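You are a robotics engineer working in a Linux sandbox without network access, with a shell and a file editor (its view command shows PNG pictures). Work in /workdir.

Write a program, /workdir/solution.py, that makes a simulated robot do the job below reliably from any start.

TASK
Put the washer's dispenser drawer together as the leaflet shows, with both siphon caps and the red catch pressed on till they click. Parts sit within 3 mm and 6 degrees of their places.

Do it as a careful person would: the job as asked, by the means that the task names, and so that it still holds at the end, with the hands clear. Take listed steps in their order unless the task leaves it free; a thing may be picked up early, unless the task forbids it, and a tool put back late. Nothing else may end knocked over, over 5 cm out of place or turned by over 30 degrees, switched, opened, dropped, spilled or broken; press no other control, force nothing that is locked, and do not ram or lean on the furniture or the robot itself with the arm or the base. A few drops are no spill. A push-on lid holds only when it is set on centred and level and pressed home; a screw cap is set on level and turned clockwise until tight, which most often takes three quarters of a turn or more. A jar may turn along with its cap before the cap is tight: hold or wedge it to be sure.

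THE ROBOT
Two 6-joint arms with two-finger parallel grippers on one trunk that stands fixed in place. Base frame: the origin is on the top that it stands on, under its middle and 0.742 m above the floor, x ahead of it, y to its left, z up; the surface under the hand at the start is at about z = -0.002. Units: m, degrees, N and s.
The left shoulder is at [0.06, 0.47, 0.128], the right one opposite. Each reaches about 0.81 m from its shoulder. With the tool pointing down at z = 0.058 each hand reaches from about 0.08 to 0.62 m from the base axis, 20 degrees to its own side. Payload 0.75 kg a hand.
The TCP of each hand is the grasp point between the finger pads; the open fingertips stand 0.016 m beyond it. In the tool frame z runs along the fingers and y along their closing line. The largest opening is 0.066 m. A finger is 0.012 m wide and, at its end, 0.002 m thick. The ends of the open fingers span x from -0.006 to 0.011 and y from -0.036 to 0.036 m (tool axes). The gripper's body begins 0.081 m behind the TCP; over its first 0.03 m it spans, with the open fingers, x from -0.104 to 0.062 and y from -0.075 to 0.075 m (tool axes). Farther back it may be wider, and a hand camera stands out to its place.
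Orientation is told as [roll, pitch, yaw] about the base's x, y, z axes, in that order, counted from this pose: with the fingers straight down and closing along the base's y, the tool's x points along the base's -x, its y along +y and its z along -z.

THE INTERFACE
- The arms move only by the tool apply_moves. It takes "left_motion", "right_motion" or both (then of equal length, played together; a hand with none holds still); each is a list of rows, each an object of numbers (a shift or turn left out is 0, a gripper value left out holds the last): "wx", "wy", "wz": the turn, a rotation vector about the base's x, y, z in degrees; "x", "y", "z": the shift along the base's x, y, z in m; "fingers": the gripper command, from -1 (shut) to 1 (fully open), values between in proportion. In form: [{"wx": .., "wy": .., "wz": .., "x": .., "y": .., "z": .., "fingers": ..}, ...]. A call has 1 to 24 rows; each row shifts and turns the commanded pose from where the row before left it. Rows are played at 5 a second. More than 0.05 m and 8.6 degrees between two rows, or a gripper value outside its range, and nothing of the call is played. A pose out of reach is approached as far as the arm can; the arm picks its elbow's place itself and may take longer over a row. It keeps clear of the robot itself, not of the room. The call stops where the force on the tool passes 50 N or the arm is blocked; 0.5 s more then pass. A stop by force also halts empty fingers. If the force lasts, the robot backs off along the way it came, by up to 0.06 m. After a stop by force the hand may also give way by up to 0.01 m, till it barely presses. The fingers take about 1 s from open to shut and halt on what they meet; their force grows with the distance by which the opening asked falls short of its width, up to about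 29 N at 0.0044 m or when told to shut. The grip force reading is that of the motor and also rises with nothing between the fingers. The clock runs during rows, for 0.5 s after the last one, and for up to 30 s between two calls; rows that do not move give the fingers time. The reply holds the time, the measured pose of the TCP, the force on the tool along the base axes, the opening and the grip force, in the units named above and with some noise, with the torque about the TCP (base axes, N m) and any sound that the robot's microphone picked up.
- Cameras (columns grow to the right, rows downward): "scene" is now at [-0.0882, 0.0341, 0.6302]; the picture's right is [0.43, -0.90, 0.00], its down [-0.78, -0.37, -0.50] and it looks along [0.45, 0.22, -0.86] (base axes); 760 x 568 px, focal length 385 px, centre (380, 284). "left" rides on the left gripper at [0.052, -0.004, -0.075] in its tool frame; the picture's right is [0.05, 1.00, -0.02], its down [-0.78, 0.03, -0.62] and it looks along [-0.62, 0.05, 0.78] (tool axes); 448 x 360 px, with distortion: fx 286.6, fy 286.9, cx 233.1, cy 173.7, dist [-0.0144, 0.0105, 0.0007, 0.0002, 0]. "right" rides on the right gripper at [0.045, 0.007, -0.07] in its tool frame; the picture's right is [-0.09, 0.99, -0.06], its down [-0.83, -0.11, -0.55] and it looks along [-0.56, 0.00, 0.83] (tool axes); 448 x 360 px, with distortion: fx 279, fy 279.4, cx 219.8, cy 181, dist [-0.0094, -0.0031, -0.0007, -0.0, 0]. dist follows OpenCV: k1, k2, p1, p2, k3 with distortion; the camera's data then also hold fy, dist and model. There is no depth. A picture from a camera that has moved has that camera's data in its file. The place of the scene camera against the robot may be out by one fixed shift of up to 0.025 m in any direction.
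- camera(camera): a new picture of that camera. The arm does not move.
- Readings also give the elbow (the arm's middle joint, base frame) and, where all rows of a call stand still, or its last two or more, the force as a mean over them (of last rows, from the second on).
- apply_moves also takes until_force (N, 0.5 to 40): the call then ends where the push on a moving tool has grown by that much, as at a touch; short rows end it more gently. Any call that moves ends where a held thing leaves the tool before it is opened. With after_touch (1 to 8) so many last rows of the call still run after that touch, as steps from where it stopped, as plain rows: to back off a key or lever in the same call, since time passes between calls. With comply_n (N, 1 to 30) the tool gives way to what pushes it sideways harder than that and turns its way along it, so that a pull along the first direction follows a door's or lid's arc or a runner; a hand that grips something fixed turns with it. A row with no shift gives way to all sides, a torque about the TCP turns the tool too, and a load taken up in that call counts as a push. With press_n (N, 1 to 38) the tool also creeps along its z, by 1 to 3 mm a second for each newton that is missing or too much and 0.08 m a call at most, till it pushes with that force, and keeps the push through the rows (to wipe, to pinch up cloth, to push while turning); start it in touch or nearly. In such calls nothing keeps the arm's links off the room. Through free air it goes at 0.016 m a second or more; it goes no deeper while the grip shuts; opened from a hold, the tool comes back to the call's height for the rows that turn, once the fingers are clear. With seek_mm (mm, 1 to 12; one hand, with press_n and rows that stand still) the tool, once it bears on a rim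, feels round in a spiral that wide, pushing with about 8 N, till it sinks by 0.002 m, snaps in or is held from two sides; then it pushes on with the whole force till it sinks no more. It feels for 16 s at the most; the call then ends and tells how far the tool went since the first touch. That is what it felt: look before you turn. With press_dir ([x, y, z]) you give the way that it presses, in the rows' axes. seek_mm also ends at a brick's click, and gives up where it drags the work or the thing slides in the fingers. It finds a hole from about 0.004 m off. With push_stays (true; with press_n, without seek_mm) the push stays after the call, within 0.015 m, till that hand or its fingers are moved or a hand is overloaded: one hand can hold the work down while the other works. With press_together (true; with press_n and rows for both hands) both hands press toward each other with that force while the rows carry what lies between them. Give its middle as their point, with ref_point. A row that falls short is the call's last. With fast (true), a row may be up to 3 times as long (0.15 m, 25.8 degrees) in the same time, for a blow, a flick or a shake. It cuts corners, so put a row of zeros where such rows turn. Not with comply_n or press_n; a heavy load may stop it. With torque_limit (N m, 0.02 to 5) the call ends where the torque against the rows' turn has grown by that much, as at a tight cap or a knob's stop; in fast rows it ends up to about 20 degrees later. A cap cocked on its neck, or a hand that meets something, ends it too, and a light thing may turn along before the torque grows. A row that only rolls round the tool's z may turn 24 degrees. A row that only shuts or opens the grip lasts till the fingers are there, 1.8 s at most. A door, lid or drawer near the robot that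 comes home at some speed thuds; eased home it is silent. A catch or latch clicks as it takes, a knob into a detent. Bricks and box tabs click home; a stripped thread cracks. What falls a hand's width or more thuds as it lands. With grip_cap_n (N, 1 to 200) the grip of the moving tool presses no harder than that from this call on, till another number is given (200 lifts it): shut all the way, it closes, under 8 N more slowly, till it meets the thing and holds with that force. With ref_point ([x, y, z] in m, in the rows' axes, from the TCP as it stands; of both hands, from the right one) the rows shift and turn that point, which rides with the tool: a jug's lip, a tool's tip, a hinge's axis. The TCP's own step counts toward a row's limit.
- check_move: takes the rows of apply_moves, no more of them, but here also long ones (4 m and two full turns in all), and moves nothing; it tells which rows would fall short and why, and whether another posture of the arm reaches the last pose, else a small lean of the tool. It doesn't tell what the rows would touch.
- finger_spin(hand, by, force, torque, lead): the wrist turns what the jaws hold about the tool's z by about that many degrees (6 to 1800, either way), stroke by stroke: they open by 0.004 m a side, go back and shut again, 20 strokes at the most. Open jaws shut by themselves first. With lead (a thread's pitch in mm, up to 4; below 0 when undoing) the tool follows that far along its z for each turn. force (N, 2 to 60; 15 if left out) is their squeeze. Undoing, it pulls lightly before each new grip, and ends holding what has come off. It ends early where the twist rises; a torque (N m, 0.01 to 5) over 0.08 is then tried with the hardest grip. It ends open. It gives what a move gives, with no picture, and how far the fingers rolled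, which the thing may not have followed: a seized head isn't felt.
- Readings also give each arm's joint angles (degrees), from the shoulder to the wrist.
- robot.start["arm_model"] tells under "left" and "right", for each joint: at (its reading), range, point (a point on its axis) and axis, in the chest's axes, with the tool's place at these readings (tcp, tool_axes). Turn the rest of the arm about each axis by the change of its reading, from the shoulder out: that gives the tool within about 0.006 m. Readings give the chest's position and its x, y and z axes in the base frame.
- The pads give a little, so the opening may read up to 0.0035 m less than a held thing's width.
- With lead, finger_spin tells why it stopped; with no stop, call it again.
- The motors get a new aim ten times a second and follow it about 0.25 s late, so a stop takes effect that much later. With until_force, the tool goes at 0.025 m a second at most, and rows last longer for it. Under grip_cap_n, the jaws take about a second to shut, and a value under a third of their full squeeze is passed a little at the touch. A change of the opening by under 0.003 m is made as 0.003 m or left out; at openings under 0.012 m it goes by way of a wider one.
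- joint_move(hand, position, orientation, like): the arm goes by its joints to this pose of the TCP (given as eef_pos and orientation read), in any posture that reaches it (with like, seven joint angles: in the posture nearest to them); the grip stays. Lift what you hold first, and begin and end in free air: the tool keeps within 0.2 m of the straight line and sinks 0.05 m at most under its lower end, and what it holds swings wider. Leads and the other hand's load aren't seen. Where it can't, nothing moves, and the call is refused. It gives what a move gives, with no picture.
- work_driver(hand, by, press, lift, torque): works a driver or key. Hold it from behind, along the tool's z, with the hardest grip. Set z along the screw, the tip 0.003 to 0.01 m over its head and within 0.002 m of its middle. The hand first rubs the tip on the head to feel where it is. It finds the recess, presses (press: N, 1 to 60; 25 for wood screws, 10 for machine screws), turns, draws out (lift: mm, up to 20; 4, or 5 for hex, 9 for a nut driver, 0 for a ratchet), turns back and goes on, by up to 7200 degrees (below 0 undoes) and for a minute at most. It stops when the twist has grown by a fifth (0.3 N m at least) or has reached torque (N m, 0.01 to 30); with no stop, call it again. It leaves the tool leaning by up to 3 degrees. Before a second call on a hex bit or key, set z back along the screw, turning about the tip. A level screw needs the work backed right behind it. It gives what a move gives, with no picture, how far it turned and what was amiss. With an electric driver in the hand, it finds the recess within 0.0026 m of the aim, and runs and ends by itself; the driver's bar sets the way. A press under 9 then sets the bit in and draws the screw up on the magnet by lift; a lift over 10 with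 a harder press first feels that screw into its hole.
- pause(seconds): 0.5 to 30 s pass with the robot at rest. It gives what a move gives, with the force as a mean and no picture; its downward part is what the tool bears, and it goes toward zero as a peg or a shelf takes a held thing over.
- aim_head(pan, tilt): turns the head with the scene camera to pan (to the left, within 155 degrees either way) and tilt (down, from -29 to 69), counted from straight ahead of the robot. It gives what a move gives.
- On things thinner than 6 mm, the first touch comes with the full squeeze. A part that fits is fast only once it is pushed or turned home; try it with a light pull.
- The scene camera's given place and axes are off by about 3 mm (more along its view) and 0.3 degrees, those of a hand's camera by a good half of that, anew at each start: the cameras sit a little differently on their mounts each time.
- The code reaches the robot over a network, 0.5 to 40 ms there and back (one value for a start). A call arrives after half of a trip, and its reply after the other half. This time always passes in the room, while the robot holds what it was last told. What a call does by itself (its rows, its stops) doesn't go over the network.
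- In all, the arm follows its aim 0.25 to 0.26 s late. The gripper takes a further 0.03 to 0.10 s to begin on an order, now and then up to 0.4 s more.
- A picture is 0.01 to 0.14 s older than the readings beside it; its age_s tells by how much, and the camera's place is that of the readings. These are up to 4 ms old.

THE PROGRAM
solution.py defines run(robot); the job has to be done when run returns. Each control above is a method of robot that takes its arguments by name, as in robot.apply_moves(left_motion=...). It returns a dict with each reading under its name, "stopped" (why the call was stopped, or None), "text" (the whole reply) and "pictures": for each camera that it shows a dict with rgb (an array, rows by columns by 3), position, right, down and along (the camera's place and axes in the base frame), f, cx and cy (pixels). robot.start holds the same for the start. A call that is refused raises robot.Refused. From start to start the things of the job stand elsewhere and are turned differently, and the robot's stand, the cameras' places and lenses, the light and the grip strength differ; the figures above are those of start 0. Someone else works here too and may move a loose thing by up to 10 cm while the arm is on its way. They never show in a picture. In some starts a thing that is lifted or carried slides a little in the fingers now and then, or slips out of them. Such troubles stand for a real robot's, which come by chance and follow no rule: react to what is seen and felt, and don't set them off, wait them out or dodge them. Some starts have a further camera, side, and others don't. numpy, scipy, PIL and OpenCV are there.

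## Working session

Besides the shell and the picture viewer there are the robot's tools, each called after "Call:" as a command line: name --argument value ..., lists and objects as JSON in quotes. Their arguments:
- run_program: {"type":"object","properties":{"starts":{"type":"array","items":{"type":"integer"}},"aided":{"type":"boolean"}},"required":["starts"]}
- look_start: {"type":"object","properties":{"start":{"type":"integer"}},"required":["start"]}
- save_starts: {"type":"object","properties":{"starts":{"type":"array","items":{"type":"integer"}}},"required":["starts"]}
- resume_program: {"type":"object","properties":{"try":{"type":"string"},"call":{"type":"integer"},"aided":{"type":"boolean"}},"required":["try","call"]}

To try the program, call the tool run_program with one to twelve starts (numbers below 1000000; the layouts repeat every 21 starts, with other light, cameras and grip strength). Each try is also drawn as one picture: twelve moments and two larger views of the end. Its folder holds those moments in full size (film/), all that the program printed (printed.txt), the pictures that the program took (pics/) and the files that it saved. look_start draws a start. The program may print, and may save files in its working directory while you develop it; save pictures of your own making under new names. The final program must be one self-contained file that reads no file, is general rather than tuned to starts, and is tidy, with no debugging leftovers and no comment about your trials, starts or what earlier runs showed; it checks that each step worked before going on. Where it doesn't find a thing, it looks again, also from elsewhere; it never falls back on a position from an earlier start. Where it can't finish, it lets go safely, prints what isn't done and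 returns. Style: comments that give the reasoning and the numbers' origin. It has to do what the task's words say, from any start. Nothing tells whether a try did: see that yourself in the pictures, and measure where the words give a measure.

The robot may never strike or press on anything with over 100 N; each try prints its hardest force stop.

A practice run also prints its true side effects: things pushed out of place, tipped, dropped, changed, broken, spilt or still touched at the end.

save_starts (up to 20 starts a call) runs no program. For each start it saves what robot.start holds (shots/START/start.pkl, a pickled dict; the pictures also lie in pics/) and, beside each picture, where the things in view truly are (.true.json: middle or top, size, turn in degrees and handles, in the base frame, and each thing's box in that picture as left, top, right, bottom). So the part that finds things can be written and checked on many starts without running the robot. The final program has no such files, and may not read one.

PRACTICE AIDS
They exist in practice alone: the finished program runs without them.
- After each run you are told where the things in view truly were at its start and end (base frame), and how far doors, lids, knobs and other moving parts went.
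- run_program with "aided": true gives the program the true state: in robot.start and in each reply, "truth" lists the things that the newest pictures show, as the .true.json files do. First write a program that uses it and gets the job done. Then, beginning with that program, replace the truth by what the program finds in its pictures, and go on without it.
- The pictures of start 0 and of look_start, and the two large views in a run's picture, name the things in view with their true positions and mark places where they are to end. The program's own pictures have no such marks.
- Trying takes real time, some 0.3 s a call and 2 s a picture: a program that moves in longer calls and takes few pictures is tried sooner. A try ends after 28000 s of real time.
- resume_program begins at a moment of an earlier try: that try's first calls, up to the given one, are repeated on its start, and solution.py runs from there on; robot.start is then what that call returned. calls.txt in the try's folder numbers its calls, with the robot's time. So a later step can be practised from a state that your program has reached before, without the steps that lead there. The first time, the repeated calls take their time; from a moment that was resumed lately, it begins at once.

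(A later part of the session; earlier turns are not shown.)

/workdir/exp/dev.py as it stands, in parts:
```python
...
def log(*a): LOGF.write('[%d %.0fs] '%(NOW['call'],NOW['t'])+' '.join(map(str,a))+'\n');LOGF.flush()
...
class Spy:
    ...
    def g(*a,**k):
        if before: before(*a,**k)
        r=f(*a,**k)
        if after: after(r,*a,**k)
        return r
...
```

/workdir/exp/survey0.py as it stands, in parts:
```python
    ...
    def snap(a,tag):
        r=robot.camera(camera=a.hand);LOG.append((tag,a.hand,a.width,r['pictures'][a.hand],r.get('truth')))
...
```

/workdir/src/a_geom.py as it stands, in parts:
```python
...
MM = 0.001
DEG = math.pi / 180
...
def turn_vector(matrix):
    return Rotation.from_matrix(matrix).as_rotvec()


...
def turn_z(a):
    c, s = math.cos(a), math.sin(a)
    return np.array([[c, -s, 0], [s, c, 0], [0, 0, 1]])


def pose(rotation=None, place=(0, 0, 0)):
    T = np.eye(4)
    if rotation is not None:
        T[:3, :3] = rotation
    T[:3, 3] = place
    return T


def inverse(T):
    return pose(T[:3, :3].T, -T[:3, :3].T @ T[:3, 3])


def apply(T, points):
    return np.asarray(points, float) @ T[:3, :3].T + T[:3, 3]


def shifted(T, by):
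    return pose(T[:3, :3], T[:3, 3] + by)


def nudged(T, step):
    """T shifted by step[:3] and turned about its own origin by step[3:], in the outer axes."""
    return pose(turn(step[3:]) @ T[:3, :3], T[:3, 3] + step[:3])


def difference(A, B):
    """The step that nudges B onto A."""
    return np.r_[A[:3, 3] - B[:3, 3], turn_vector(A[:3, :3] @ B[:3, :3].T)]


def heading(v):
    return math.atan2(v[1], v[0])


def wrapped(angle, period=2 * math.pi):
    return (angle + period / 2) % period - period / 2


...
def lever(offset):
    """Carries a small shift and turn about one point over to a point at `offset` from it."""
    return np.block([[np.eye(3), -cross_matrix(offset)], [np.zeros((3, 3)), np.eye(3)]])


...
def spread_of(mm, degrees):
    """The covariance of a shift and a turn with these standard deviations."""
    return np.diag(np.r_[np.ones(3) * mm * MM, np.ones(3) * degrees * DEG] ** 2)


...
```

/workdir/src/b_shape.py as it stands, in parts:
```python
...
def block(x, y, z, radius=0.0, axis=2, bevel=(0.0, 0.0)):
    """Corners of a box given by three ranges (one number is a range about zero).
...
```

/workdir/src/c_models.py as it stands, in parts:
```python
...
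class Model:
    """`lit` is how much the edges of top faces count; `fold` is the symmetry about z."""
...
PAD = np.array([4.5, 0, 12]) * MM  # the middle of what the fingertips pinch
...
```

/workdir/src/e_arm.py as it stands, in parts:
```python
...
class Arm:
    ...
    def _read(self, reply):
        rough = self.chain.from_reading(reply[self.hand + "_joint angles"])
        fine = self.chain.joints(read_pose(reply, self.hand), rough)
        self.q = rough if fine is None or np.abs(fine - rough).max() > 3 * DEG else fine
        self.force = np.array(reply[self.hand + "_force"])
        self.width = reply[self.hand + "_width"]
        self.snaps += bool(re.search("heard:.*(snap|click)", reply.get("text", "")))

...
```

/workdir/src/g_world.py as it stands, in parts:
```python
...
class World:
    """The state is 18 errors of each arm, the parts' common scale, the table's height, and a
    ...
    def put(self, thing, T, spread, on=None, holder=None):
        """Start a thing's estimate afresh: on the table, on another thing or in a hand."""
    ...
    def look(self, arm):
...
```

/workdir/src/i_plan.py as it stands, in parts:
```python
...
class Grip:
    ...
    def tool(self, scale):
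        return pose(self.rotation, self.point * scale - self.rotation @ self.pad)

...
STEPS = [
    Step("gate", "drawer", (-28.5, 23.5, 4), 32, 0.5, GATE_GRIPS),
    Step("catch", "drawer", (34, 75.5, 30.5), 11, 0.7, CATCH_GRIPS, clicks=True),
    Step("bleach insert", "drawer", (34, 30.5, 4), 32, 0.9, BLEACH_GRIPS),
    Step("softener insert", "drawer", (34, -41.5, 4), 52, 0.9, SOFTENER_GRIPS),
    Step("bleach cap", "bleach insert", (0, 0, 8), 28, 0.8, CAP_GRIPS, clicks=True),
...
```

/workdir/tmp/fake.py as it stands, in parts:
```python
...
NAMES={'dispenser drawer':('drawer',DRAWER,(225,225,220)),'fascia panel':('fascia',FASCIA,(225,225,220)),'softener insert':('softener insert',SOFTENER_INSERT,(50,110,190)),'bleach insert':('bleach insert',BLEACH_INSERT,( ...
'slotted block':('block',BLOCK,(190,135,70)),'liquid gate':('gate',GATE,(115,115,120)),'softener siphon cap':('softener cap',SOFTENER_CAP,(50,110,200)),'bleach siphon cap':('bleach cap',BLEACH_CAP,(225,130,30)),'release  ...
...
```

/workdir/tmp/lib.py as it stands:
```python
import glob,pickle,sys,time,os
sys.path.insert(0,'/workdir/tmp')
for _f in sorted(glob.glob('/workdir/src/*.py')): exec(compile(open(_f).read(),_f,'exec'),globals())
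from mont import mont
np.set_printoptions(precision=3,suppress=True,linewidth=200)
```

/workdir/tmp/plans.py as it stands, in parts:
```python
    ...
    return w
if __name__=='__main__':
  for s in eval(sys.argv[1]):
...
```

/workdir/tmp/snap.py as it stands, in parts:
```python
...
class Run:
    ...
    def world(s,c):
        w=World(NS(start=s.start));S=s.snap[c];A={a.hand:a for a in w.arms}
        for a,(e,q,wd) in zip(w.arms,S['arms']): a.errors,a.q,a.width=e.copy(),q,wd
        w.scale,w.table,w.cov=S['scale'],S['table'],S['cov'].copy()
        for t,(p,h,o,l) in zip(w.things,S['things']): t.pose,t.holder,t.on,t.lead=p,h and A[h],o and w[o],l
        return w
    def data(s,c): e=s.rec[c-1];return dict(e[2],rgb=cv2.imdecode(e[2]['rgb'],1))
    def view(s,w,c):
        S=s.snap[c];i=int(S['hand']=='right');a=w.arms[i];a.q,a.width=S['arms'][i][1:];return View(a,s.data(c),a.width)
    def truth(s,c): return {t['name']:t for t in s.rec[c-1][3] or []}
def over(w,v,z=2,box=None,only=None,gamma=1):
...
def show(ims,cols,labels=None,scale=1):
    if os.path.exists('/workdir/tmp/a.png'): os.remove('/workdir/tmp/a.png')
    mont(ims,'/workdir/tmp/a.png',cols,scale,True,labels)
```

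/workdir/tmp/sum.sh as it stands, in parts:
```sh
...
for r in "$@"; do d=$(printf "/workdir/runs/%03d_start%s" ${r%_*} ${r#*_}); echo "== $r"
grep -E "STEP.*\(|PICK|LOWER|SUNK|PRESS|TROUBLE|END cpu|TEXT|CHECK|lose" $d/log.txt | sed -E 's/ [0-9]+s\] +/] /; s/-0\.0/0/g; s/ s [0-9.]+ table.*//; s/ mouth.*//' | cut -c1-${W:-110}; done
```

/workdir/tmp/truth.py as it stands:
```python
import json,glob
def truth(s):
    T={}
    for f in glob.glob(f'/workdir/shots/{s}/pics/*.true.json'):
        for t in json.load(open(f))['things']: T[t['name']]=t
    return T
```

```bash
cd /workdir && export OMP_NUM_THREADS=1 OPENBLAS_NUM_THREADS=1 && cat > tmp/tr.py <<'E'
from snap import *
from fake import NAMES
LONG={v[0]:k for k,v in NAMES.items()}
name=sys.argv[1];st=next(s for s in STEPS if s.name==name)
for r in sys.argv[3:]:
    R=Run(r);n=0
    for c in sorted(k for k in R.snap if k!='chk'):
        S=R.snap[c];w=R.world(c);th=w[name];g=w[st.ground]
        if not th.holder or g.pose is None: continue
        E=inverse(g.pose)@th.holder.tool()@th.pose;m=th.model.shape.middle*w.scale;e=(apply(E,m)-m-st.seat*w.scale)/MM
        T=R.truth(c)
        if LONG[name] not in T or LONG[st.ground] not in T or np.linalg.norm(e[:2])>15 or e[2]>st.mouth/MM+float(os.environ.get('H',3)): continue
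        A,B=T[LONG[name]],T[LONG[st.ground]];t=((np.array(A['centre'])-B['centre'])@turn_z(B['yaw']*DEG)+g.model.shape.middle*w.scale-m-st.seat*w.scale)/MM
        print(r,c,'est',e.round(1),(turn_vector(E[:3,:3])/DEG).round(1),'true',t.round(1),wrapped(A['yaw']-B['yaw'],180),A['tilt'],'d',(e-t).round(1));n+=1
        if n>=int(sys.argv[2]): break
E
python tmp/tr.py fascia 6 13_2 13_3 13_13 13_17 13_19 12_7
```

```text
13_2 421 est [-1.2  1.5 54.1] [0.2 0.2 0.1] true [-2.9  1.5 53.9] 0.0 1 d [1.8 0.  0.3]
13_2 444 est [ 0.1  1.  54.5] [-0.1  0.1  0.3] true [-1.7  0.8 53.9] 0.0 0 d [1.8 0.2 0.6]
13_2 470 est [ 0.6 -0.5 46.4] [-0.  -0.2 -0. ] true [-0.6 -0.5 45.9] 0.0 0 d [ 1.2 -0.   0.6]
13_2 472 est [-0.1  0.5 45.2] [0.2 0.1 0. ] true [-0.9  0.5 44.9] 0.0 1 d [0.9 0.  0.4]
13_2 498 est [ 0.5 -0.8 49.1] [-0.1 -0.1 -0. ] true [-0.3 -1.5 47.9] 0.0 0 d [0.8 0.7 1.2]
13_2 500 est [-0.3 -0.3 45.3] [-0.2 -0.2  0. ] true [-1.6 -0.8 44.9] 0.0 0 d [1.3 0.5 0.4]
13_3 449 est [-0.2 -0.  48. ] [ 0.1 -0.3 -0. ] true [-0.8 -1.  47.2] 0.0 1 d [0.6 1.  0.8]
13_3 466 est [-0.2 -0.  46.6] [-0.   0.2 -0. ] true [-1.8 -1.1 45.2] 0.0 2 d [1.6 1.1 1.4]
13_3 479 est [ 0.5  0.2 45.7] [0.1 0.1 0.1] true [-0.9 -0.  44.2] 0.0 1 d [1.5 0.2 1.5]
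13_3 503 est [ 0.1 -0.6 47.6] [0.1 0.  0.1] true [-0.8 -1.  46.2] 0.0 1 d [0.9 0.4 1.4]
13_3 520 est [ 1.1 -0.  52.6] [-0.   0.2 -0. ] true [ 1.   0.3 51.2] 0.0 1 d [ 0.1 -0.3  1.4]
13_3 544 est [-0.4 -0.  47.3] [-0.   0.2 -0.1] true [-1.9 -0.1 47.2] 0.0 3 d [1.5 0.1 0.1]
13_13 475 est [-0.7 -0.3 50.5] [-0.1 -0.   0.2] true [-1.6 -0.4 49.6] 0.0 1 d [0.9 0.1 0.9]
13_13 487 est [ 0.8 -0.2 50.8] [-0.1 -0.1 -0. ] true [ 0.3 -0.9 48.6] 0.0 0 d [0.5 0.7 2.2]
13_13 499 est [ 0.2 -0.3 50. ] [-0.1 -0.  -0.1] true [-1.6 -0.3 49.6] 0.0 1 d [1.8 0.  0.4]
13_13 501 est [-0.7  0.8 48.9] [ 0.2  0.1 -0.2] true [-2.3  0.9 48.6] -1.0 0 d [ 1.6 -0.1  0.3]
13_13 526 est [ 0.7  0.7 48.6] [ 0.1 -0.2 -0.1] true [ 0.6  0.1 45.6] 0.0 0 d [0.1 0.6 3. ]
13_13 538 est [-0.1 -1.1 50.1] [-0.2  0.2  0.1] true [-0.9 -1.6 48.6] 0.0 1 d [0.8 0.5 1.6]
13_17 683 est [ 0.9 -0.1 53.1] [ 0.3 -0.2  0.2] true [ 0.1  1.1 52.2] 0.0 1 d [ 0.8 -1.2  0.9]
13_17 686 est [ 0.2 -0.3 47.7] [ 0.  -0.  -0.1] true [-1.   0.2 48.2] 0.0 1 d [ 1.2 -0.5 -0.5]
13_17 688 est [-1.5 -0.4 47. ] [ 0.   0.3 -0. ] true [-2.   0.4 47.2] 0.0 1 d [ 0.5 -0.7 -0.2]
13_17 690 est [-2.3 -0.5 45.9] [-0.4  0.6  0.1] true [-4.8  0.6 44.2] -1.0 5 d [ 2.6 -1.1  1.6]
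13_17 709 est [ 0.4 -0.2 51.8] [-0.1  0.1  0.2] true [-1.   0.2 52.2] 0.0 2 d [ 1.4 -0.4 -0.5]
13_17 713 est [-2.1 -0.2 46.1] [-0.2  0.5 -0.1] true [-2.1 -0.6 47.2] 0.0 0 d [ 0.   0.4 -1.1]
13_19 436 est [ 0.3 -0.2 46.6] [-0.1 -0.1 -0.1] true [-1.1 -0.6 47.1] 0.0 2 d [ 1.4  0.4 -0.5]
13_19 458 est [ 0.4  0.1 46.6] [-0.  -0.  -0.1] true [-1.1 -0.6 46.1] 0.0 2 d [1.5 0.7 0.5]
13_19 482 est [-0.  -0.5 46.7] [ 0.2  0.2 -0.1] true [-2.  -1.7 46.1] 0.0 2 d [1.9 1.1 0.6]
13_19 509 est [-0.2  0.7 46.7] [-0.  -0.1 -0.1] true [-2.1 -0.7 47.1] 0.0 2 d [ 1.9  1.3 -0.4]
13_19 534 est [ 0.2 -0.8 45.8] [ 0.   0.2 -0.2] true [-2.  -1.7 46.1] 0.0 1 d [ 2.2  0.9 -0.3]
13_19 551 est [ 0.4  1.1 46.3] [ 0.2  0.1 -0.5] true [ 0.  -1.4 46.1] 0.0 1 d [0.4 2.5 0.2]
12_7 457 est [-0.9  0.4 48.4] [0.2 0.1 0.1] true [-0.  -0.3 46.6] 0.0 1 d [-0.9  0.6  1.9]
```

```bash
cd /workdir && export OMP_NUM_THREADS=1 OPENBLAS_NUM_THREADS=1 && cat > tmp/t2.py <<'E'
from snap import *
from truth import truth
A=[]
for s in range(40):
    T=truth(s)
    if 'fascia panel' in T and 'dispenser drawer' in T: A.append(np.array(T['fascia panel']['size'])/(sum(T['dispenser drawer']['size'])/.371))
print(np.mean(A,0)*1e3,len(A))
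ims=[];L=[]
for r,c in(('13_2',470),('13_19',436),('13_17',686),('13_3',466)):
    R=Run(r);w=R.world(c);v=R.view(w,c);ims.append(over(w,v,2,only=('fascia','drawer'),gamma=.8));L.append(r);print(w.scale,sum(R.truth(c)['dispenser drawer']['size'])/.371)
show(ims,2,L,.85)
E
python tmp/t2.py
```

```text
[150.026  25.958  69.003] 40
0.9988966308862305 1.0
0.9708592216512867 0.967654986522911
1.0670276855618608 1.0700808625336928
0.9613795266665309 0.9622641509433962
```

View /workdir/tmp/a.png

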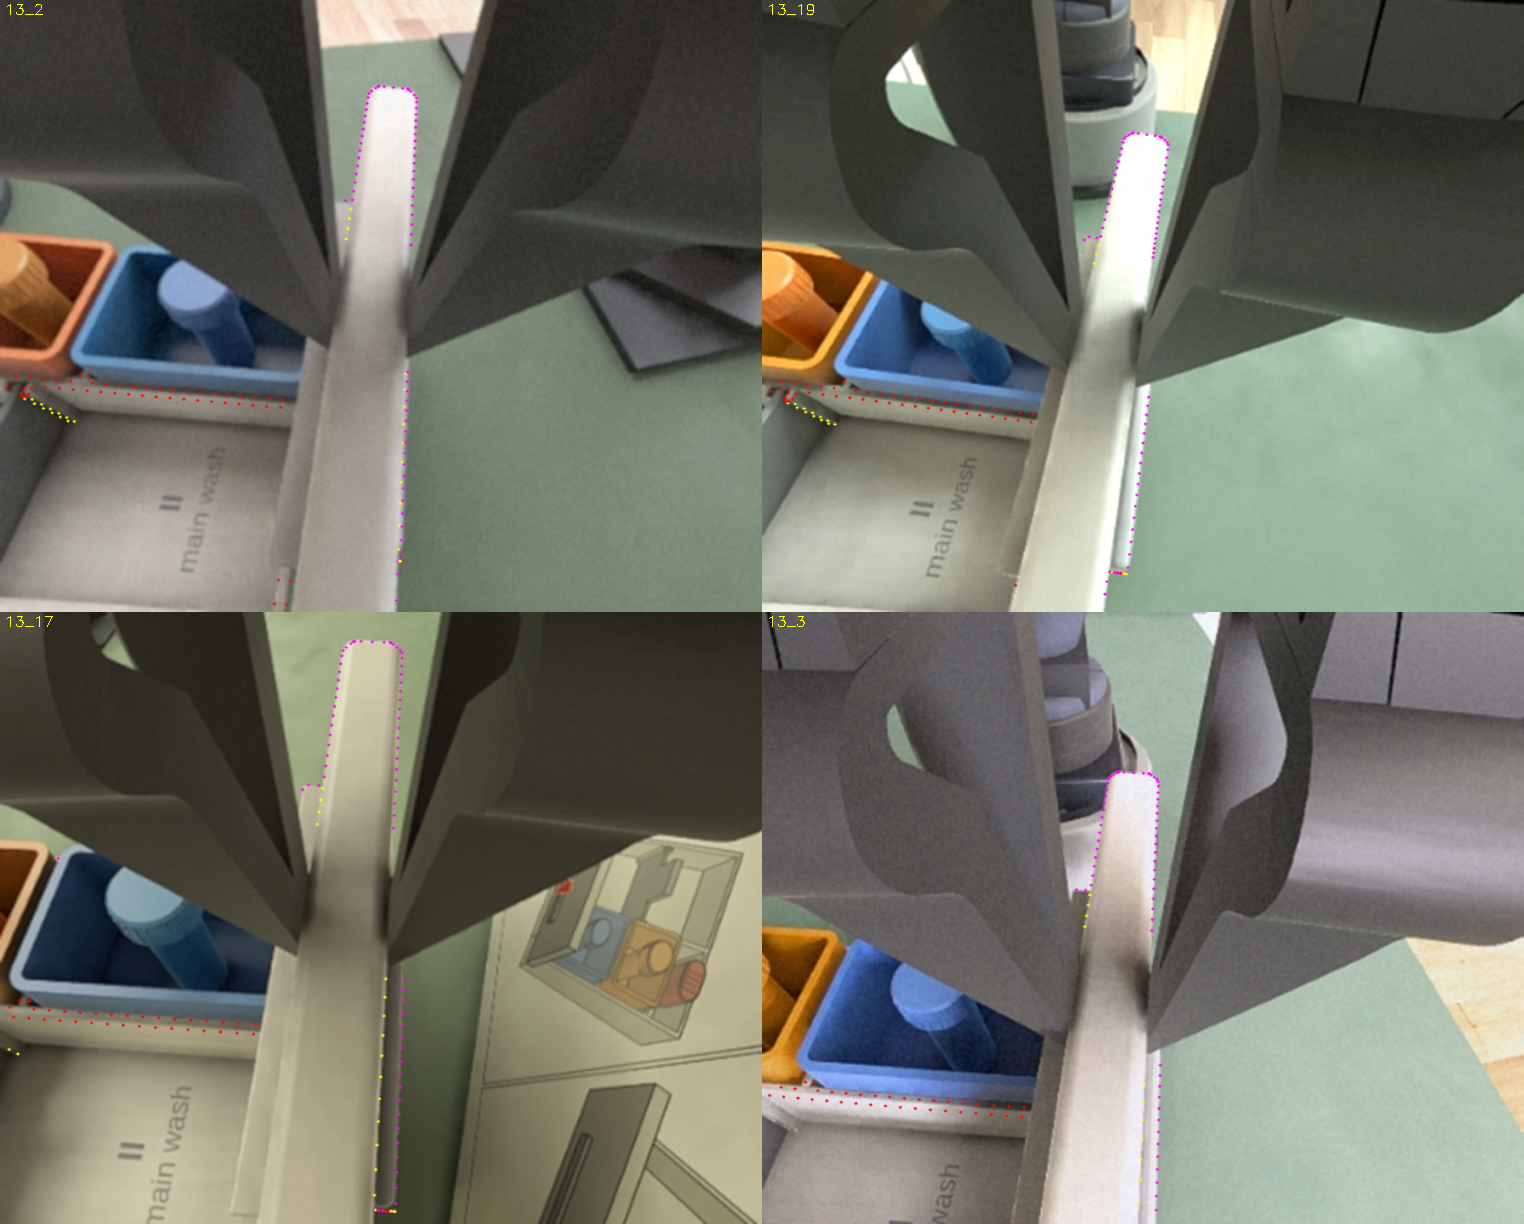

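```bash
cd /workdir && export OMP_NUM_THREADS=1 OPENBLAS_NUM_THREADS=1 && cat > tmp/retrack.py <<'E'
from snap import *
from fake import NAMES
LONG={v[0]:k for k,v in NAMES.items()}
def errs(R,w,c,st):
    th,g=w[st.name],w[st.ground];T=R.truth(c)
    if LONG[st.name] not in T or LONG[st.ground] not in T: return None
    E=inverse(g.pose)@th.holder.tool()@th.pose;m=th.model.shape.middle*w.scale;e=apply(E,m)/MM
    A,B=T[LONG[st.name]],T[LONG[st.ground]];t=((np.array(A['centre'])-B['centre'])@turn_z(heading(g.pose[:3,0]))+g.model.shape.middle*w.scale)/MM if 0 else ((np.array(A['centre'])-B['centre'])@turn_z(B['yaw']*DEG)+g.model.shape.middle*w.scale)/MM
    return np.r_[e-t,math.acos(min(1,E[2,2]))/DEG,A['tilt']]
def retrack(R,name,model=None,prior=((1.2,.7,1.2),(1.5,2.5,1.5)),blind=False):
    """the first carry to the seat, from the looks before the pick to the first two looks over the seat"""
    st=next(s for s in STEPS if s.name==name);C=sorted(k for k in R.snap if k!='chk');i=[t.name for t in World(NS(start=R.start)).things].index(name)
    L=open(R.d+'/log.txt').read().split('\n');c1=next((int(l[1:].split()[0]) for l in L if 'LOWER '+name in l and 'mouth 0.0' not in l),None)
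    if c1 is None: return None
    k=C.index(c1);w=R.world(C[k-2]);th=w[name]
    if model: th.model=model
    for c in C[k-2:k+3]:
        S=R.snap[c];a=w.arms[int(S['hand']=='right')]
        if c==c1:
            a._read(R.rec[c-3][2]);want=S['things'][i][0];H=min((inverse(a.tool())@th.pose@t for t in th.model.twins),key=lambda H:np.linalg.norm(difference(H,want)[3:]))
            p=pose(None,apply(inverse(want),PAD));off=difference(H@p,want@p);held=nudged(pose(None,PAD),off*[1,0,1,0,1,0])@shifted(want,-PAD);ab=lever(held[:3,3]-PAD);w.put(th,held,ab@spread_of(*prior)@ab.T,holder=a)
        a.q,a.width=S['arms'][w.arms.index(a)][1:];w.picture=lambda arm:R.data(c);v=w.look(a)
        if blind and th.holder: th.pose=held
    e=errs(R,w,c,st)
    return None if e is None else np.r_[e,v.fits[th].support if th in v.fits else 0,difference(th.pose,held)[4]/DEG]
def fas(h=68.3,b=2.5,r=3,top=50.5,gx=44): return Model([[block(75, (-8.4, 5.6), (0, h), r, 2, (0, b))],[block(41, (-13.6, -8.4), (12.3, 17.2), 2.2, 0)],[block((30.7, gx), (5.6, 12.8), (0, 45))], [block((-gx, -30.7), (5.6, 12.8), (0, 45))],[block(gx, (5.6, 12.8), (45, top))]],3, "white", 0.4, 1)
if __name__=='__main__':
    RS=[Run(r) for r in '12_0 12_7 13_2 13_3 13_8 13_13 13_17 13_19'.split()]
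    for k in eval(sys.argv[1]):
        kk={a:k.pop(a) for a in('prior','blind') if a in k};E=np.array([retrack(R,'fascia',fas(**k),**kk) for R in RS]);print(k,kk,'\n x',E[:,0].round(1),'z',E[:,2].round(1),'piv',E[:,6].round(1),'sup %.3f'%E[:,5].mean())
    print('y',E[:,1].round(1),'true tilt',E[:,4])
E
(python tmp/retrack.py "[{},dict(blind=1),dict(h=69,b=2.5)]" > /tmp/p0 & python tmp/retrack.py "[dict(h=69,b=1.7),dict(h=69,b=2,r=4),dict(h=69,b=2,r=4,top=51)]" > /tmp/p1; wait); cat /tmp/p0 /tmp/p1
```

```text
{} {} 
 x [ 0.3 -0.7  2.4  0.9  0.2  1.3  1.8  1.2] z [ 0.4  1.9  0.1  1.1  0.6  1.9  0.9 -0.6] piv [ 5.9 -0.3 -0.2 -0.3  0.3  2.4 -1.5 -1.3] sup 0.860
{} {'blind': 1} 
 x [-3.4 -0.7  2.3  1.7  0.1  4.  -0.1  0. ] z [7.7 1.4 0.7 1.5 0.5 9.4 0.7 0.6] piv [0. 0. 0. 0. 0. 0. 0. 0.] sup 0.854
{'h': 69, 'b': 2.5} {} 
 x [ 0.4 -0.5  2.5  1.1  0.3  1.1  1.3  0.5] z [ 0.5  1.6  0.1  1.2  0.7  2.2  0.7 -0.1] piv [ 6.  -0.2  0.1 -0.1  0.4  3.  -1.  -0.9] sup 0.867
y [ 1.   0.7  0.5  0.8 -0.2  0.6 -0.7  0.5] true tilt [0. 1. 1. 2. 0. 1. 0. 2.]
{'h': 69, 'b': 1.7} {} 
 x [ 0.4 -0.3  2.6  1.5  0.3  0.8  0.6  0.6] z [ 0.3  1.   0.3  0.9  0.5  1.9 -0.1  0.4] piv [ 6.3 -0.2  0.8  0.   0.5  3.6 -0.9 -0.1] sup 0.864
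{'h': 69, 'b': 2, 'r': 4} {} 
 x [ 0.3 -0.4  2.6  1.4  0.3  1.   0.9  1.4] z [0.6 1.1 0.  1.1 0.6 2.2 0.2 0.5] piv [ 6.3 -0.5  0.3 -0.   0.5  3.3 -1.1 -0.2] sup 0.864
{'h': 69, 'b': 2, 'r': 4, 'top': 51} {} 
 x [ 0.6 -0.5  2.5  1.1  0.3  1.1  1.3  1.3] z [-0.   1.  -0.2  0.8  0.3  1.8  0.1 -0.4] piv [ 5.7 -0.6  0.  -0.2  0.5  2.9 -1.4 -0.9] sup 0.861
y [ 0.9  0.7  0.4  0.8 -0.2  0.5 -0.7  0.4] true tilt [0. 1. 1. 2. 0. 1. 0. 2.]
```

```bash
cd /workdir && ls && wc -l src/* && cat build.sh && cat src/a_geom.py src/b_shape.py src/c_models.py
```

```text
__pycache__
build.sh
exp
pics
runs
shots
solution.py
src
start0
tmp
  181 src/a_geom.py
  121 src/b_shape.py
  101 src/c_models.py
  204 src/d_picture.py
  182 src/e_arm.py
  112 src/f_view.py
  317 src/g_world.py
  125 src/h_space.py
  211 src/i_plan.py
   59 src/j_place.py
  406 src/k_task.py
 2019 total
#!/bin/bash
cd /workdir; cat src/*.py $@ > solution.py; python -m py_compile solution.py && wc -l solution.py
import collections
import copy
import functools
import itertools
import math
import re

import cv2
import numpy as np
from scipy import ndimage
from scipy.spatial import ConvexHull
from scipy.spatial.transform import Rotation

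MM = 0.001
DEG = math.pi / 180
UP = np.array([0.0, 0.0, 1.0])


# ----------------------------------------------------------------------------------------
# Poses (4 x 4 matrices, metres and radians)
# ----------------------------------------------------------------------------------------

def unit(v):
    v = np.asarray(v, float)
    return v / (np.linalg.norm(v, axis=-1, keepdims=True) + 1e-12)


def turn(vector):
    """Rotation matrix of a rotation vector."""
    return cv2.Rodrigues(np.asarray(vector, float))[0]


def turn_vector(matrix):
    return Rotation.from_matrix(matrix).as_rotvec()


def turn_x(a):
    c, s = math.cos(a), math.sin(a)
    return np.array([[1, 0, 0], [0, c, -s], [0, s, c]])


def turn_y(a):
    c, s = math.cos(a), math.sin(a)
    return np.array([[c, 0, s], [0, 1, 0], [-s, 0, c]])


def turn_z(a):
    c, s = math.cos(a), math.sin(a)
    return np.array([[c, -s, 0], [s, c, 0], [0, 0, 1]])


def pose(rotation=None, place=(0, 0, 0)):
    T = np.eye(4)
    if rotation is not None:
        T[:3, :3] = rotation
    T[:3, 3] = place
    return T


def inverse(T):
    return pose(T[:3, :3].T, -T[:3, :3].T @ T[:3, 3])


def apply(T, points):
    return np.asarray(points, float) @ T[:3, :3].T + T[:3, 3]


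def shifted(T, by):
    return pose(T[:3, :3], T[:3, 3] + by)


def nudged(T, step):
    """T shifted by step[:3] and turned about its own origin by step[3:], in the outer axes."""
    return pose(turn(step[3:]) @ T[:3, :3], T[:3, 3] + step[:3])


def difference(A, B):
    """The step that nudges B onto A."""
    return np.r_[A[:3, 3] - B[:3, 3], turn_vector(A[:3, :3] @ B[:3, :3].T)]


def heading(v):
    return math.atan2(v[1], v[0])


def wrapped(angle, period=2 * math.pi):
    return (angle + period / 2) % period - period / 2


def cross_matrix(v):
    return np.array([[0, -v[2], v[1]], [v[2], 0, -v[0]], [-v[1], v[0], 0]])


def lever(offset):
    """Carries a small shift and turn about one point over to a point at `offset` from it."""
    return np.block([[np.eye(3), -cross_matrix(offset)], [np.zeros((3, 3)), np.eye(3)]])


def twice(rotation):
    return np.kron(np.eye(2), rotation)


def spread_of(mm, degrees):
    """The covariance of a shift and a turn with these standard deviations."""
    return np.diag(np.r_[np.ones(3) * mm * MM, np.ones(3) * degrees * DEG] ** 2)


FINGERS_DOWN = np.diag([-1.0, 1.0, -1.0])  # the tool's axes at orientation [0, 0, 0]


def read_pose(reply, hand):
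    angles = Rotation.from_euler("xyz", reply[hand + "_orientation"], degrees=True)
    return pose(angles.as_matrix() @ FINGERS_DOWN, reply[hand + "_eef_pos"])


# ----------------------------------------------------------------------------------------
# The arm's geometry
# ----------------------------------------------------------------------------------------

class Chain:
    """Waist, shoulder, elbow and a spherical wrist, with the lengths of arm_model.

    Joint vectors hold the six real joints in radians, with the left arm's mirrored signs
    undone so that one set of formulas serves both arms.
    """

    UPPER = np.array([0.05955, 0.0, 0.3])  # shoulder to elbow with the shoulder at zero
    FORE = 0.3                             # elbow to wrist
    HAND = 0.1998                          # wrist to TCP
    REAL = [0, 1, 3, 4, 5, 6]              # the third of the seven readings is a dummy

    def __init__(self, start, hand):
        model = start["arm_model"][hand]
        side = -1.0 if hand == "left" else 1.0
        self.signs = np.array([side, 1, 1, side, 1, side])
        self.shoulder = np.array(model["point"][1]) + [0, 0, start["chest position"][2]]
        self.low, self.high = np.array(model["range"])[self.REAL].T * DEG

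    def from_reading(self, angles):
        return np.array(angles)[self.REAL] * self.signs * DEG

    def frames(self, q):
        """The tool's pose, and a point on and the direction of each joint's axis."""
        waist = turn_z(q[0])
        fore = waist @ turn_y(q[1] + q[2])
        rolled = fore @ turn_z(q[3])
        tool = rolled @ turn_y(q[4]) @ turn_z(q[5])
        elbow = self.shoulder + waist @ turn_y(q[1]) @ self.UPPER
        wrist = elbow + fore[:, 2] * self.FORE
        points = np.array([self.shoulder, self.shoulder, elbow, wrist, wrist, wrist])
        axes = np.array([UP, waist[:, 1], waist[:, 1], fore[:, 2], rolled[:, 1], tool[:, 2]])
        return pose(tool, wrist + tool[:, 2] * self.HAND), points, axes

    def tool(self, q):
        return self.frames(q)[0]

    def jacobian(self, q):
        T, points, axes = self.frames(q)
        return np.vstack([np.cross(axes, T[:3, 3] - points).T, axes.T])

    def joints(self, T, near=None):
        """The elbow-up joints for a tool pose, or None where the arm is too short."""
        v = T[:3, 3] - T[:3, 2] * self.HAND - self.shoulder
        out, span = math.hypot(v[0], v[1]), np.linalg.norm(v)
        upper = np.linalg.norm(self.UPPER)
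        crook = math.atan2(self.UPPER[0], self.UPPER[2])
        cos_bend = (span ** 2 - upper ** 2 - self.FORE ** 2) / (2 * upper * self.FORE)
        if abs(cos_bend) > 1:
            return None
        bend = math.acos(cos_bend)
        lean = math.atan2(out, v[2]) - math.atan2(self.FORE * math.sin(bend),
                                                  upper + self.FORE * cos_bend)
        waist = heading(v)
        W = (turn_z(waist) @ turn_y(lean + bend)).T @ T[:3, :3]
        q = np.array([waist, lean - crook, bend + crook, math.atan2(W[1, 2], W[0, 2]),
                      math.acos(np.clip(W[2, 2], -1, 1)), math.atan2(W[2, 1], -W[2, 0])])
        return q if near is None else near + wrapped(q - near)

    def room(self, q):
        """How far the joints are from their nearest limit."""
        return min((q - self.low).min(), (self.high - q).min())


# ----------------------------------------------------------------------------------------
# Shapes: unions of convex solids with convex hollows, and the edges that a camera sees
# ----------------------------------------------------------------------------------------

def block(x, y, z, radius=0.0, axis=2, bevel=(0.0, 0.0)):
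    """Corners of a box given by three ranges (one number is a range about zero).

    The edges along `axis` are rounded with `radius`; its two ends may be bevelled.
    """
    spans = [(-r, r) if np.isscalar(r) else r for r in (x, y, z)]
    (u0, u1), (v0, v1), (w0, w1) = (spans[(axis + i) % 3] for i in (1, 2, 3))
    levels = [(w0, bevel[0])] + [(w0 + bevel[0], 0)] * bool(bevel[0])
    levels += [(w1 - bevel[1], 0)] * bool(bevel[1]) + [(w1, bevel[1])]
    arc = np.linspace(0, math.pi / 2, 7 if radius > 6 else 5)
    corners = []
    for w, inset in levels:
        for k, (u, v) in enumerate([(u1, v1), (u0, v1), (u0, v0), (u1, v0)]):
            out = np.array([(1, -1, -1, 1)[k], (1, 1, -1, -1)[k]])
            if radius:
                a = arc + k * math.pi / 2
                ring = (u, v) - out * radius + (radius - inset) * np.c_[np.cos(a), np.sin(a)]
            else:
                ring = [(u, v) - out * inset]
            corners += [np.roll([p[0], p[1], w], axis + 1) for p in ring]
    return np.array(corners)


def rod(radius, z, bevel=(0.0, 0.0)):
    return block(radius, radius, z, radius, 2, bevel)


def hull_of(corners):
    """Face planes of a convex solid, and its edges as (corner, corner, normal, normal)."""
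    hull = ConvexHull(corners)
    edges = []
    for i, triangle in enumerate(hull.simplices):
        for k, j in enumerate(hull.neighbors[i]):
            n, m = hull.equations[i, :3], hull.equations[j, :3]
            if i < j and n @ m < 0.9999:
                edges.append((triangle[k - 1], triangle[k - 2], n, m))
    first = np.unique(hull.equations.round(5) + 0.0, axis=0, return_index=True)[1]
    return hull.equations[first], edges


def ray_span(planes, origins, ways):
    """Where rays enter and leave a convex solid (enter > leave for a miss)."""
    height = origins @ planes[:, :3].T + planes[:, 3]
    slope = ways @ planes[:, :3].T
    slope = np.where(np.abs(slope) < 1e-9, 1e-9, slope)
    t = -height / slope
    return np.where(slope < 0, t, -np.inf).max(1), np.where(slope > 0, t, np.inf).min(1)


class Shape:
    """A part at its nominal size. `solids` are (corners, hollow, hollow, ...) in mm."""

    def __init__(self, solids, spacing):
        self.parts = [[part * MM for part in solid] for solid in solids]
        self.solids, edges, corners = [], [], []
        for solid in solids:
            planes = []
            for n, part in enumerate(solid):
                faces, rims = hull_of(part * MM)
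                base = sum(map(len, corners))
                corners.append(part * MM)
                if n:
                    # A hollow opens where it shares a face with its solid; only the
                    # edges round that mouth are convex and show well.
                    shared = np.abs(faces[:, None] - planes[0]).max(2).min(1) < 1e-5
                    mouths, faces = faces[shared, :3], faces[~shared]
                    rims = [(a, b, u, -v) for a, b, p, q in rims for u, v in ((p, q), (q, p))
                            if (mouths @ u > 0.9999).any()]
                planes.append(faces)
                edges += [(a + base, b + base, u, v) for a, b, u, v in rims]
            self.solids.append(planes)
        self.corners = np.vstack(corners)
        self.low, self.high = self.corners.min(0), self.corners.max(0)
        self.middle = (self.low + self.high) / 2
        self._sample(edges, spacing * MM)

    def _sample(self, edges, spacing):
        rows = []
        for a, b, u, v in edges:
            length = np.linalg.norm(self.corners[b] - self.corners[a])
            n = max(1 + (length > 2.5 * MM) + (length > 5 * MM), round(length / spacing))
            rows += [(a, b, (i + 0.5) / n, length / n, *u, *v) for i in range(n)]
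        rows = np.array(rows)
        a, b = self.corners[rows[:, 0].astype(int)], self.corners[rows[:, 1].astype(int)]
        points, u, v = a + (b - a) * rows[:, 2:3], rows[:, 4:7], rows[:, 7:10]
        # An edge is real only if both of its faces border on air, not on another solid.
        back = 0.1 * MM * unit(u - v * np.sum(u * v, 1, keepdims=True))
        across = 0.1 * MM * unit(v - u * np.sum(u * v, 1, keepdims=True))
        real = ~self.holds(points + 0.2 * MM * u - across) & ~self.holds(points + 0.2 * MM * v - back)
        self.rows = rows[real]
        self.points, self.along, self.length = points[real], unit(b - a)[real], rows[real, 3]
        self.normals = np.stack([u[real], v[real]], 1)
        self.sharp = np.sum(u * v, 1)[real] < 0.6

    def holds(self, points):
        result = np.zeros(len(points), bool)
        for planes in self.solids:
            within = [(points @ p[:, :3].T + p[:, 3]).max(1) < 0 for p in planes]
            result |= within[0] & ~np.any(within[1:], axis=0)
        return result

    def blocks(self, origins, ways, lengths):
        """Which rays run through more than a graze of material."""
        result = np.zeros(len(origins), bool)
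        for planes in self.solids:
            enter, leave = ray_span(planes[0], origins, ways)
            enter, leave = np.maximum(enter, 0), np.minimum(leave, lengths)
            hit = np.flatnonzero(leave - enter > 0.2 * MM)
            enter, leave = enter[hit], leave[hit]
            depth = leave - enter
            for hollow in planes[1:] if len(hit) else ():
                a, b = ray_span(hollow, origins[hit], ways[hit])
                depth -= np.maximum(np.minimum(b, leave) - np.maximum(a, enter), 0)
            result[hit[depth > 0.2 * MM]] = True
        return result


# ----------------------------------------------------------------------------------------
# The parts. Measures are millimetres at nominal size, read off the parts' edges in close
# pictures. Each frame has its origin in the middle of the part's foot and z up when fitted.
# ----------------------------------------------------------------------------------------

# Weights on red, green and blue that make a part of that colour brighter than its ground.
PAINTS = {
    "white": [(0.55, -0.1, 0.55), (0.8, -1.6, 0.8)],
    "orange": [(1.0, -0.45, -0.35), (0.7, 0.0, -0.9)],
    "blue": [(-0.55, -0.25, 1.0), (-0.9, 0.0, 0.6)],
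    "wood": [(1.0, -0.45, -0.35)],
    "grey": [(0.8, -1.6, 0.8), (-0.3, -0.3, -0.3), (-0.7, 0.0, 0.7)],
    "black": [(-0.2, -0.7, -0.2)],
}


class Model:
    """`lit` is how much the edges of top faces count; `fold` is the symmetry about z."""

    def __init__(self, solids, spacing, colour, lit, fold=1, rests=(np.eye(3),), two_ended=False):
        self.shape = Shape(solids, spacing)
        self.colour, self.paints, self.lit = colour, np.float32(PAINTS[colour]), lit
        self.twins = [pose(turn_z(2 * math.pi * k / fold)) for k in range(fold)]
        self.rests, self.two_ended = list(rests), two_ended or fold == 1

    def alike(self, A, B, shift, angle):
        """Whether two poses of the part differ by less than that, symmetry aside."""
        apart = np.linalg.norm(apply(A, self.shape.middle) - apply(B, self.shape.middle))
        turned = A[:3, :3].T @ B[:3, :3]
        if len(self.twins) > 4:
            return apart < shift and turned[2, 2] > math.cos(angle)
        return apart < shift and max(np.trace(turned @ twin[:3, :3]) for twin in self.twins) > 1 + 2 * math.cos(angle)

    def resting(self, rotation, place, floor, scale):
        """The pose with this rotation that has its middle over `place` and touches the floor."""
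        low = (self.shape.corners @ rotation[2]).min() * scale
        middle = rotation @ self.shape.middle * scale
        return pose(rotation, [place[0] - middle[0], place[1] - middle[1], floor - low])


def drawer_model():
    bays = [((-61, 4), (-83.5, 90.5)), ((7, 61), (-83.5, 0.5)),
            ((7, 61), (3.5, 57.5)), ((7, 61), (60.5, 90.5))]
    tray = [block(64, (-86.5, 93.5), (0, 36), bevel=(1.3, 0))]
    tray += [block(x, y, (4, 36)) for x, y in bays]
    front = block(64, (-86.5, -83.5), (36, 56))
    plate = block(37.8, (-93.5, -90.5), (8, 50), 4, 1)
    neck = block(30, (-90.5, -86.5), (8, 46))
    post = block((20.9, 47.1), (67.5, 83.5), (4, 30), 7.8)
    tongue = block((25.3, 42.7), (71.6, 79.4), (30, 41), 3.7, 2, (0, 1))
    ribs = [block(x, y, (4, 36)) for x in ((-61, -57), (0, 4))
            for y in ((17.9, 20.5), (26.5, 29.1))]
    return Model([tray] + [[part] for part in [front, plate, neck, post, tongue] + ribs],
                 5, "white", 0.7)


def insert_model(half_length, colour, fold):
    cup = [block(26.2, half_length, (0, 46), 6, 2, (2.5, 0)), block(23, half_length - 3.2, (3, 46), 3)]
    return Model([cup, [rod(4.9, (3, 36), (0, 1.8))]], 4, colour, 0.6, fold,
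                 [np.eye(3), turn_x(90 * DEG), turn_y(90 * DEG), turn_x(180 * DEG)])


def cap_model(colour):
    # Lying, a cap leans by 4 degrees, because its head is thicker than its tube.
    return Model([[rod(9, (0, 42)), rod(6, (0, 30))], [rod(12, (42, 54), (0, 1.5))]],
                 3, colour, 0.15, 24, [turn_y(86 * DEG), np.eye(3), turn_x(180 * DEG)], True)


DRAWER = drawer_model()
SOFTENER_INSERT, BLEACH_INSERT = insert_model(41.2, "blue", 2), insert_model(26.2, "orange", 4)
SOFTENER_CAP, BLEACH_CAP = cap_model("blue"), cap_model("orange")
CATCH = Model([[block(14, 9, (0, 22), 8.9, 2, (0, 1)), block(9.6, 5, (0, 12), 4.5)]],
              2, "orange", 0.15, 2, [turn_x(90 * DEG), np.eye(3), turn_x(180 * DEG)], True)
GATE = Model([[block(32, 1.6, (0, 32))], [block(14, 4, (32, 52), 1.5, 2, (0, 1))]],
             2, "grey", 0.3, 2, [turn_x(87 * DEG), np.eye(3)])
BLOCK = Model([[block(45, 25, (0, 5))], [block(45, (2.5, 14), (5, 19.5))],
               [block(45, (-14, -2.5), (5, 19.5))]], 4, "wood", 0.3, 2)
FASCIA = Model([[block(75, (-8.4, 5.6), (0, 68.3), 3, 2, (0, 2.5))],
                [block(41, (-13.6, -8.4), (12.3, 17.2), 2.2, 0)],
                [block((30.7, 44), (5.6, 12.8), (0, 45))], [block((-44, -30.7), (5.6, 12.8), (0, 45))],
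                [block(44, (5.6, 12.8), (45, 50.5))]],
               3, "white", 0.4, 1, [np.eye(3), turn_x(-90 * DEG), turn_x(95 * DEG)])

# A finger in the tool's frame with the jaws shut: a wedge that thins towards its tip.
FINGER_END = np.array([(x, y, 16.5) for x in (-0.5, 9.5) for y in (0, 1.6)] + [
    (-19.4, 5.2, -35.5), (19.5, 5.2, -35.5), (-14, 18.7, -21.5), (16.9, 18.7, -21.5)]) * MM
FINGER_ROOT = np.vstack([block((-14, 17), (4, 19), (-62, -21.5)),
                         block((-19, 20), (5, 45), (-62, -50))]) * MM
PAD = np.array([4.5, 0, 12]) * MM  # the middle of what the fingertips pinch


def finger_solids(width, parts=(FINGER_END, FINGER_ROOT)):
    return [(part + [0, width / 2, 0]) * [1, side, 1] for side in (1, -1) for part in parts]


def fingertip_model(width):
    model = Model([[part / MM] for part in finger_solids(width, [FINGER_END])], 2, "black", 0.1)
    model.shape.length *= np.where(model.shape.points[:, 2] > -8 * MM, 1, 0.05)
    return model
```

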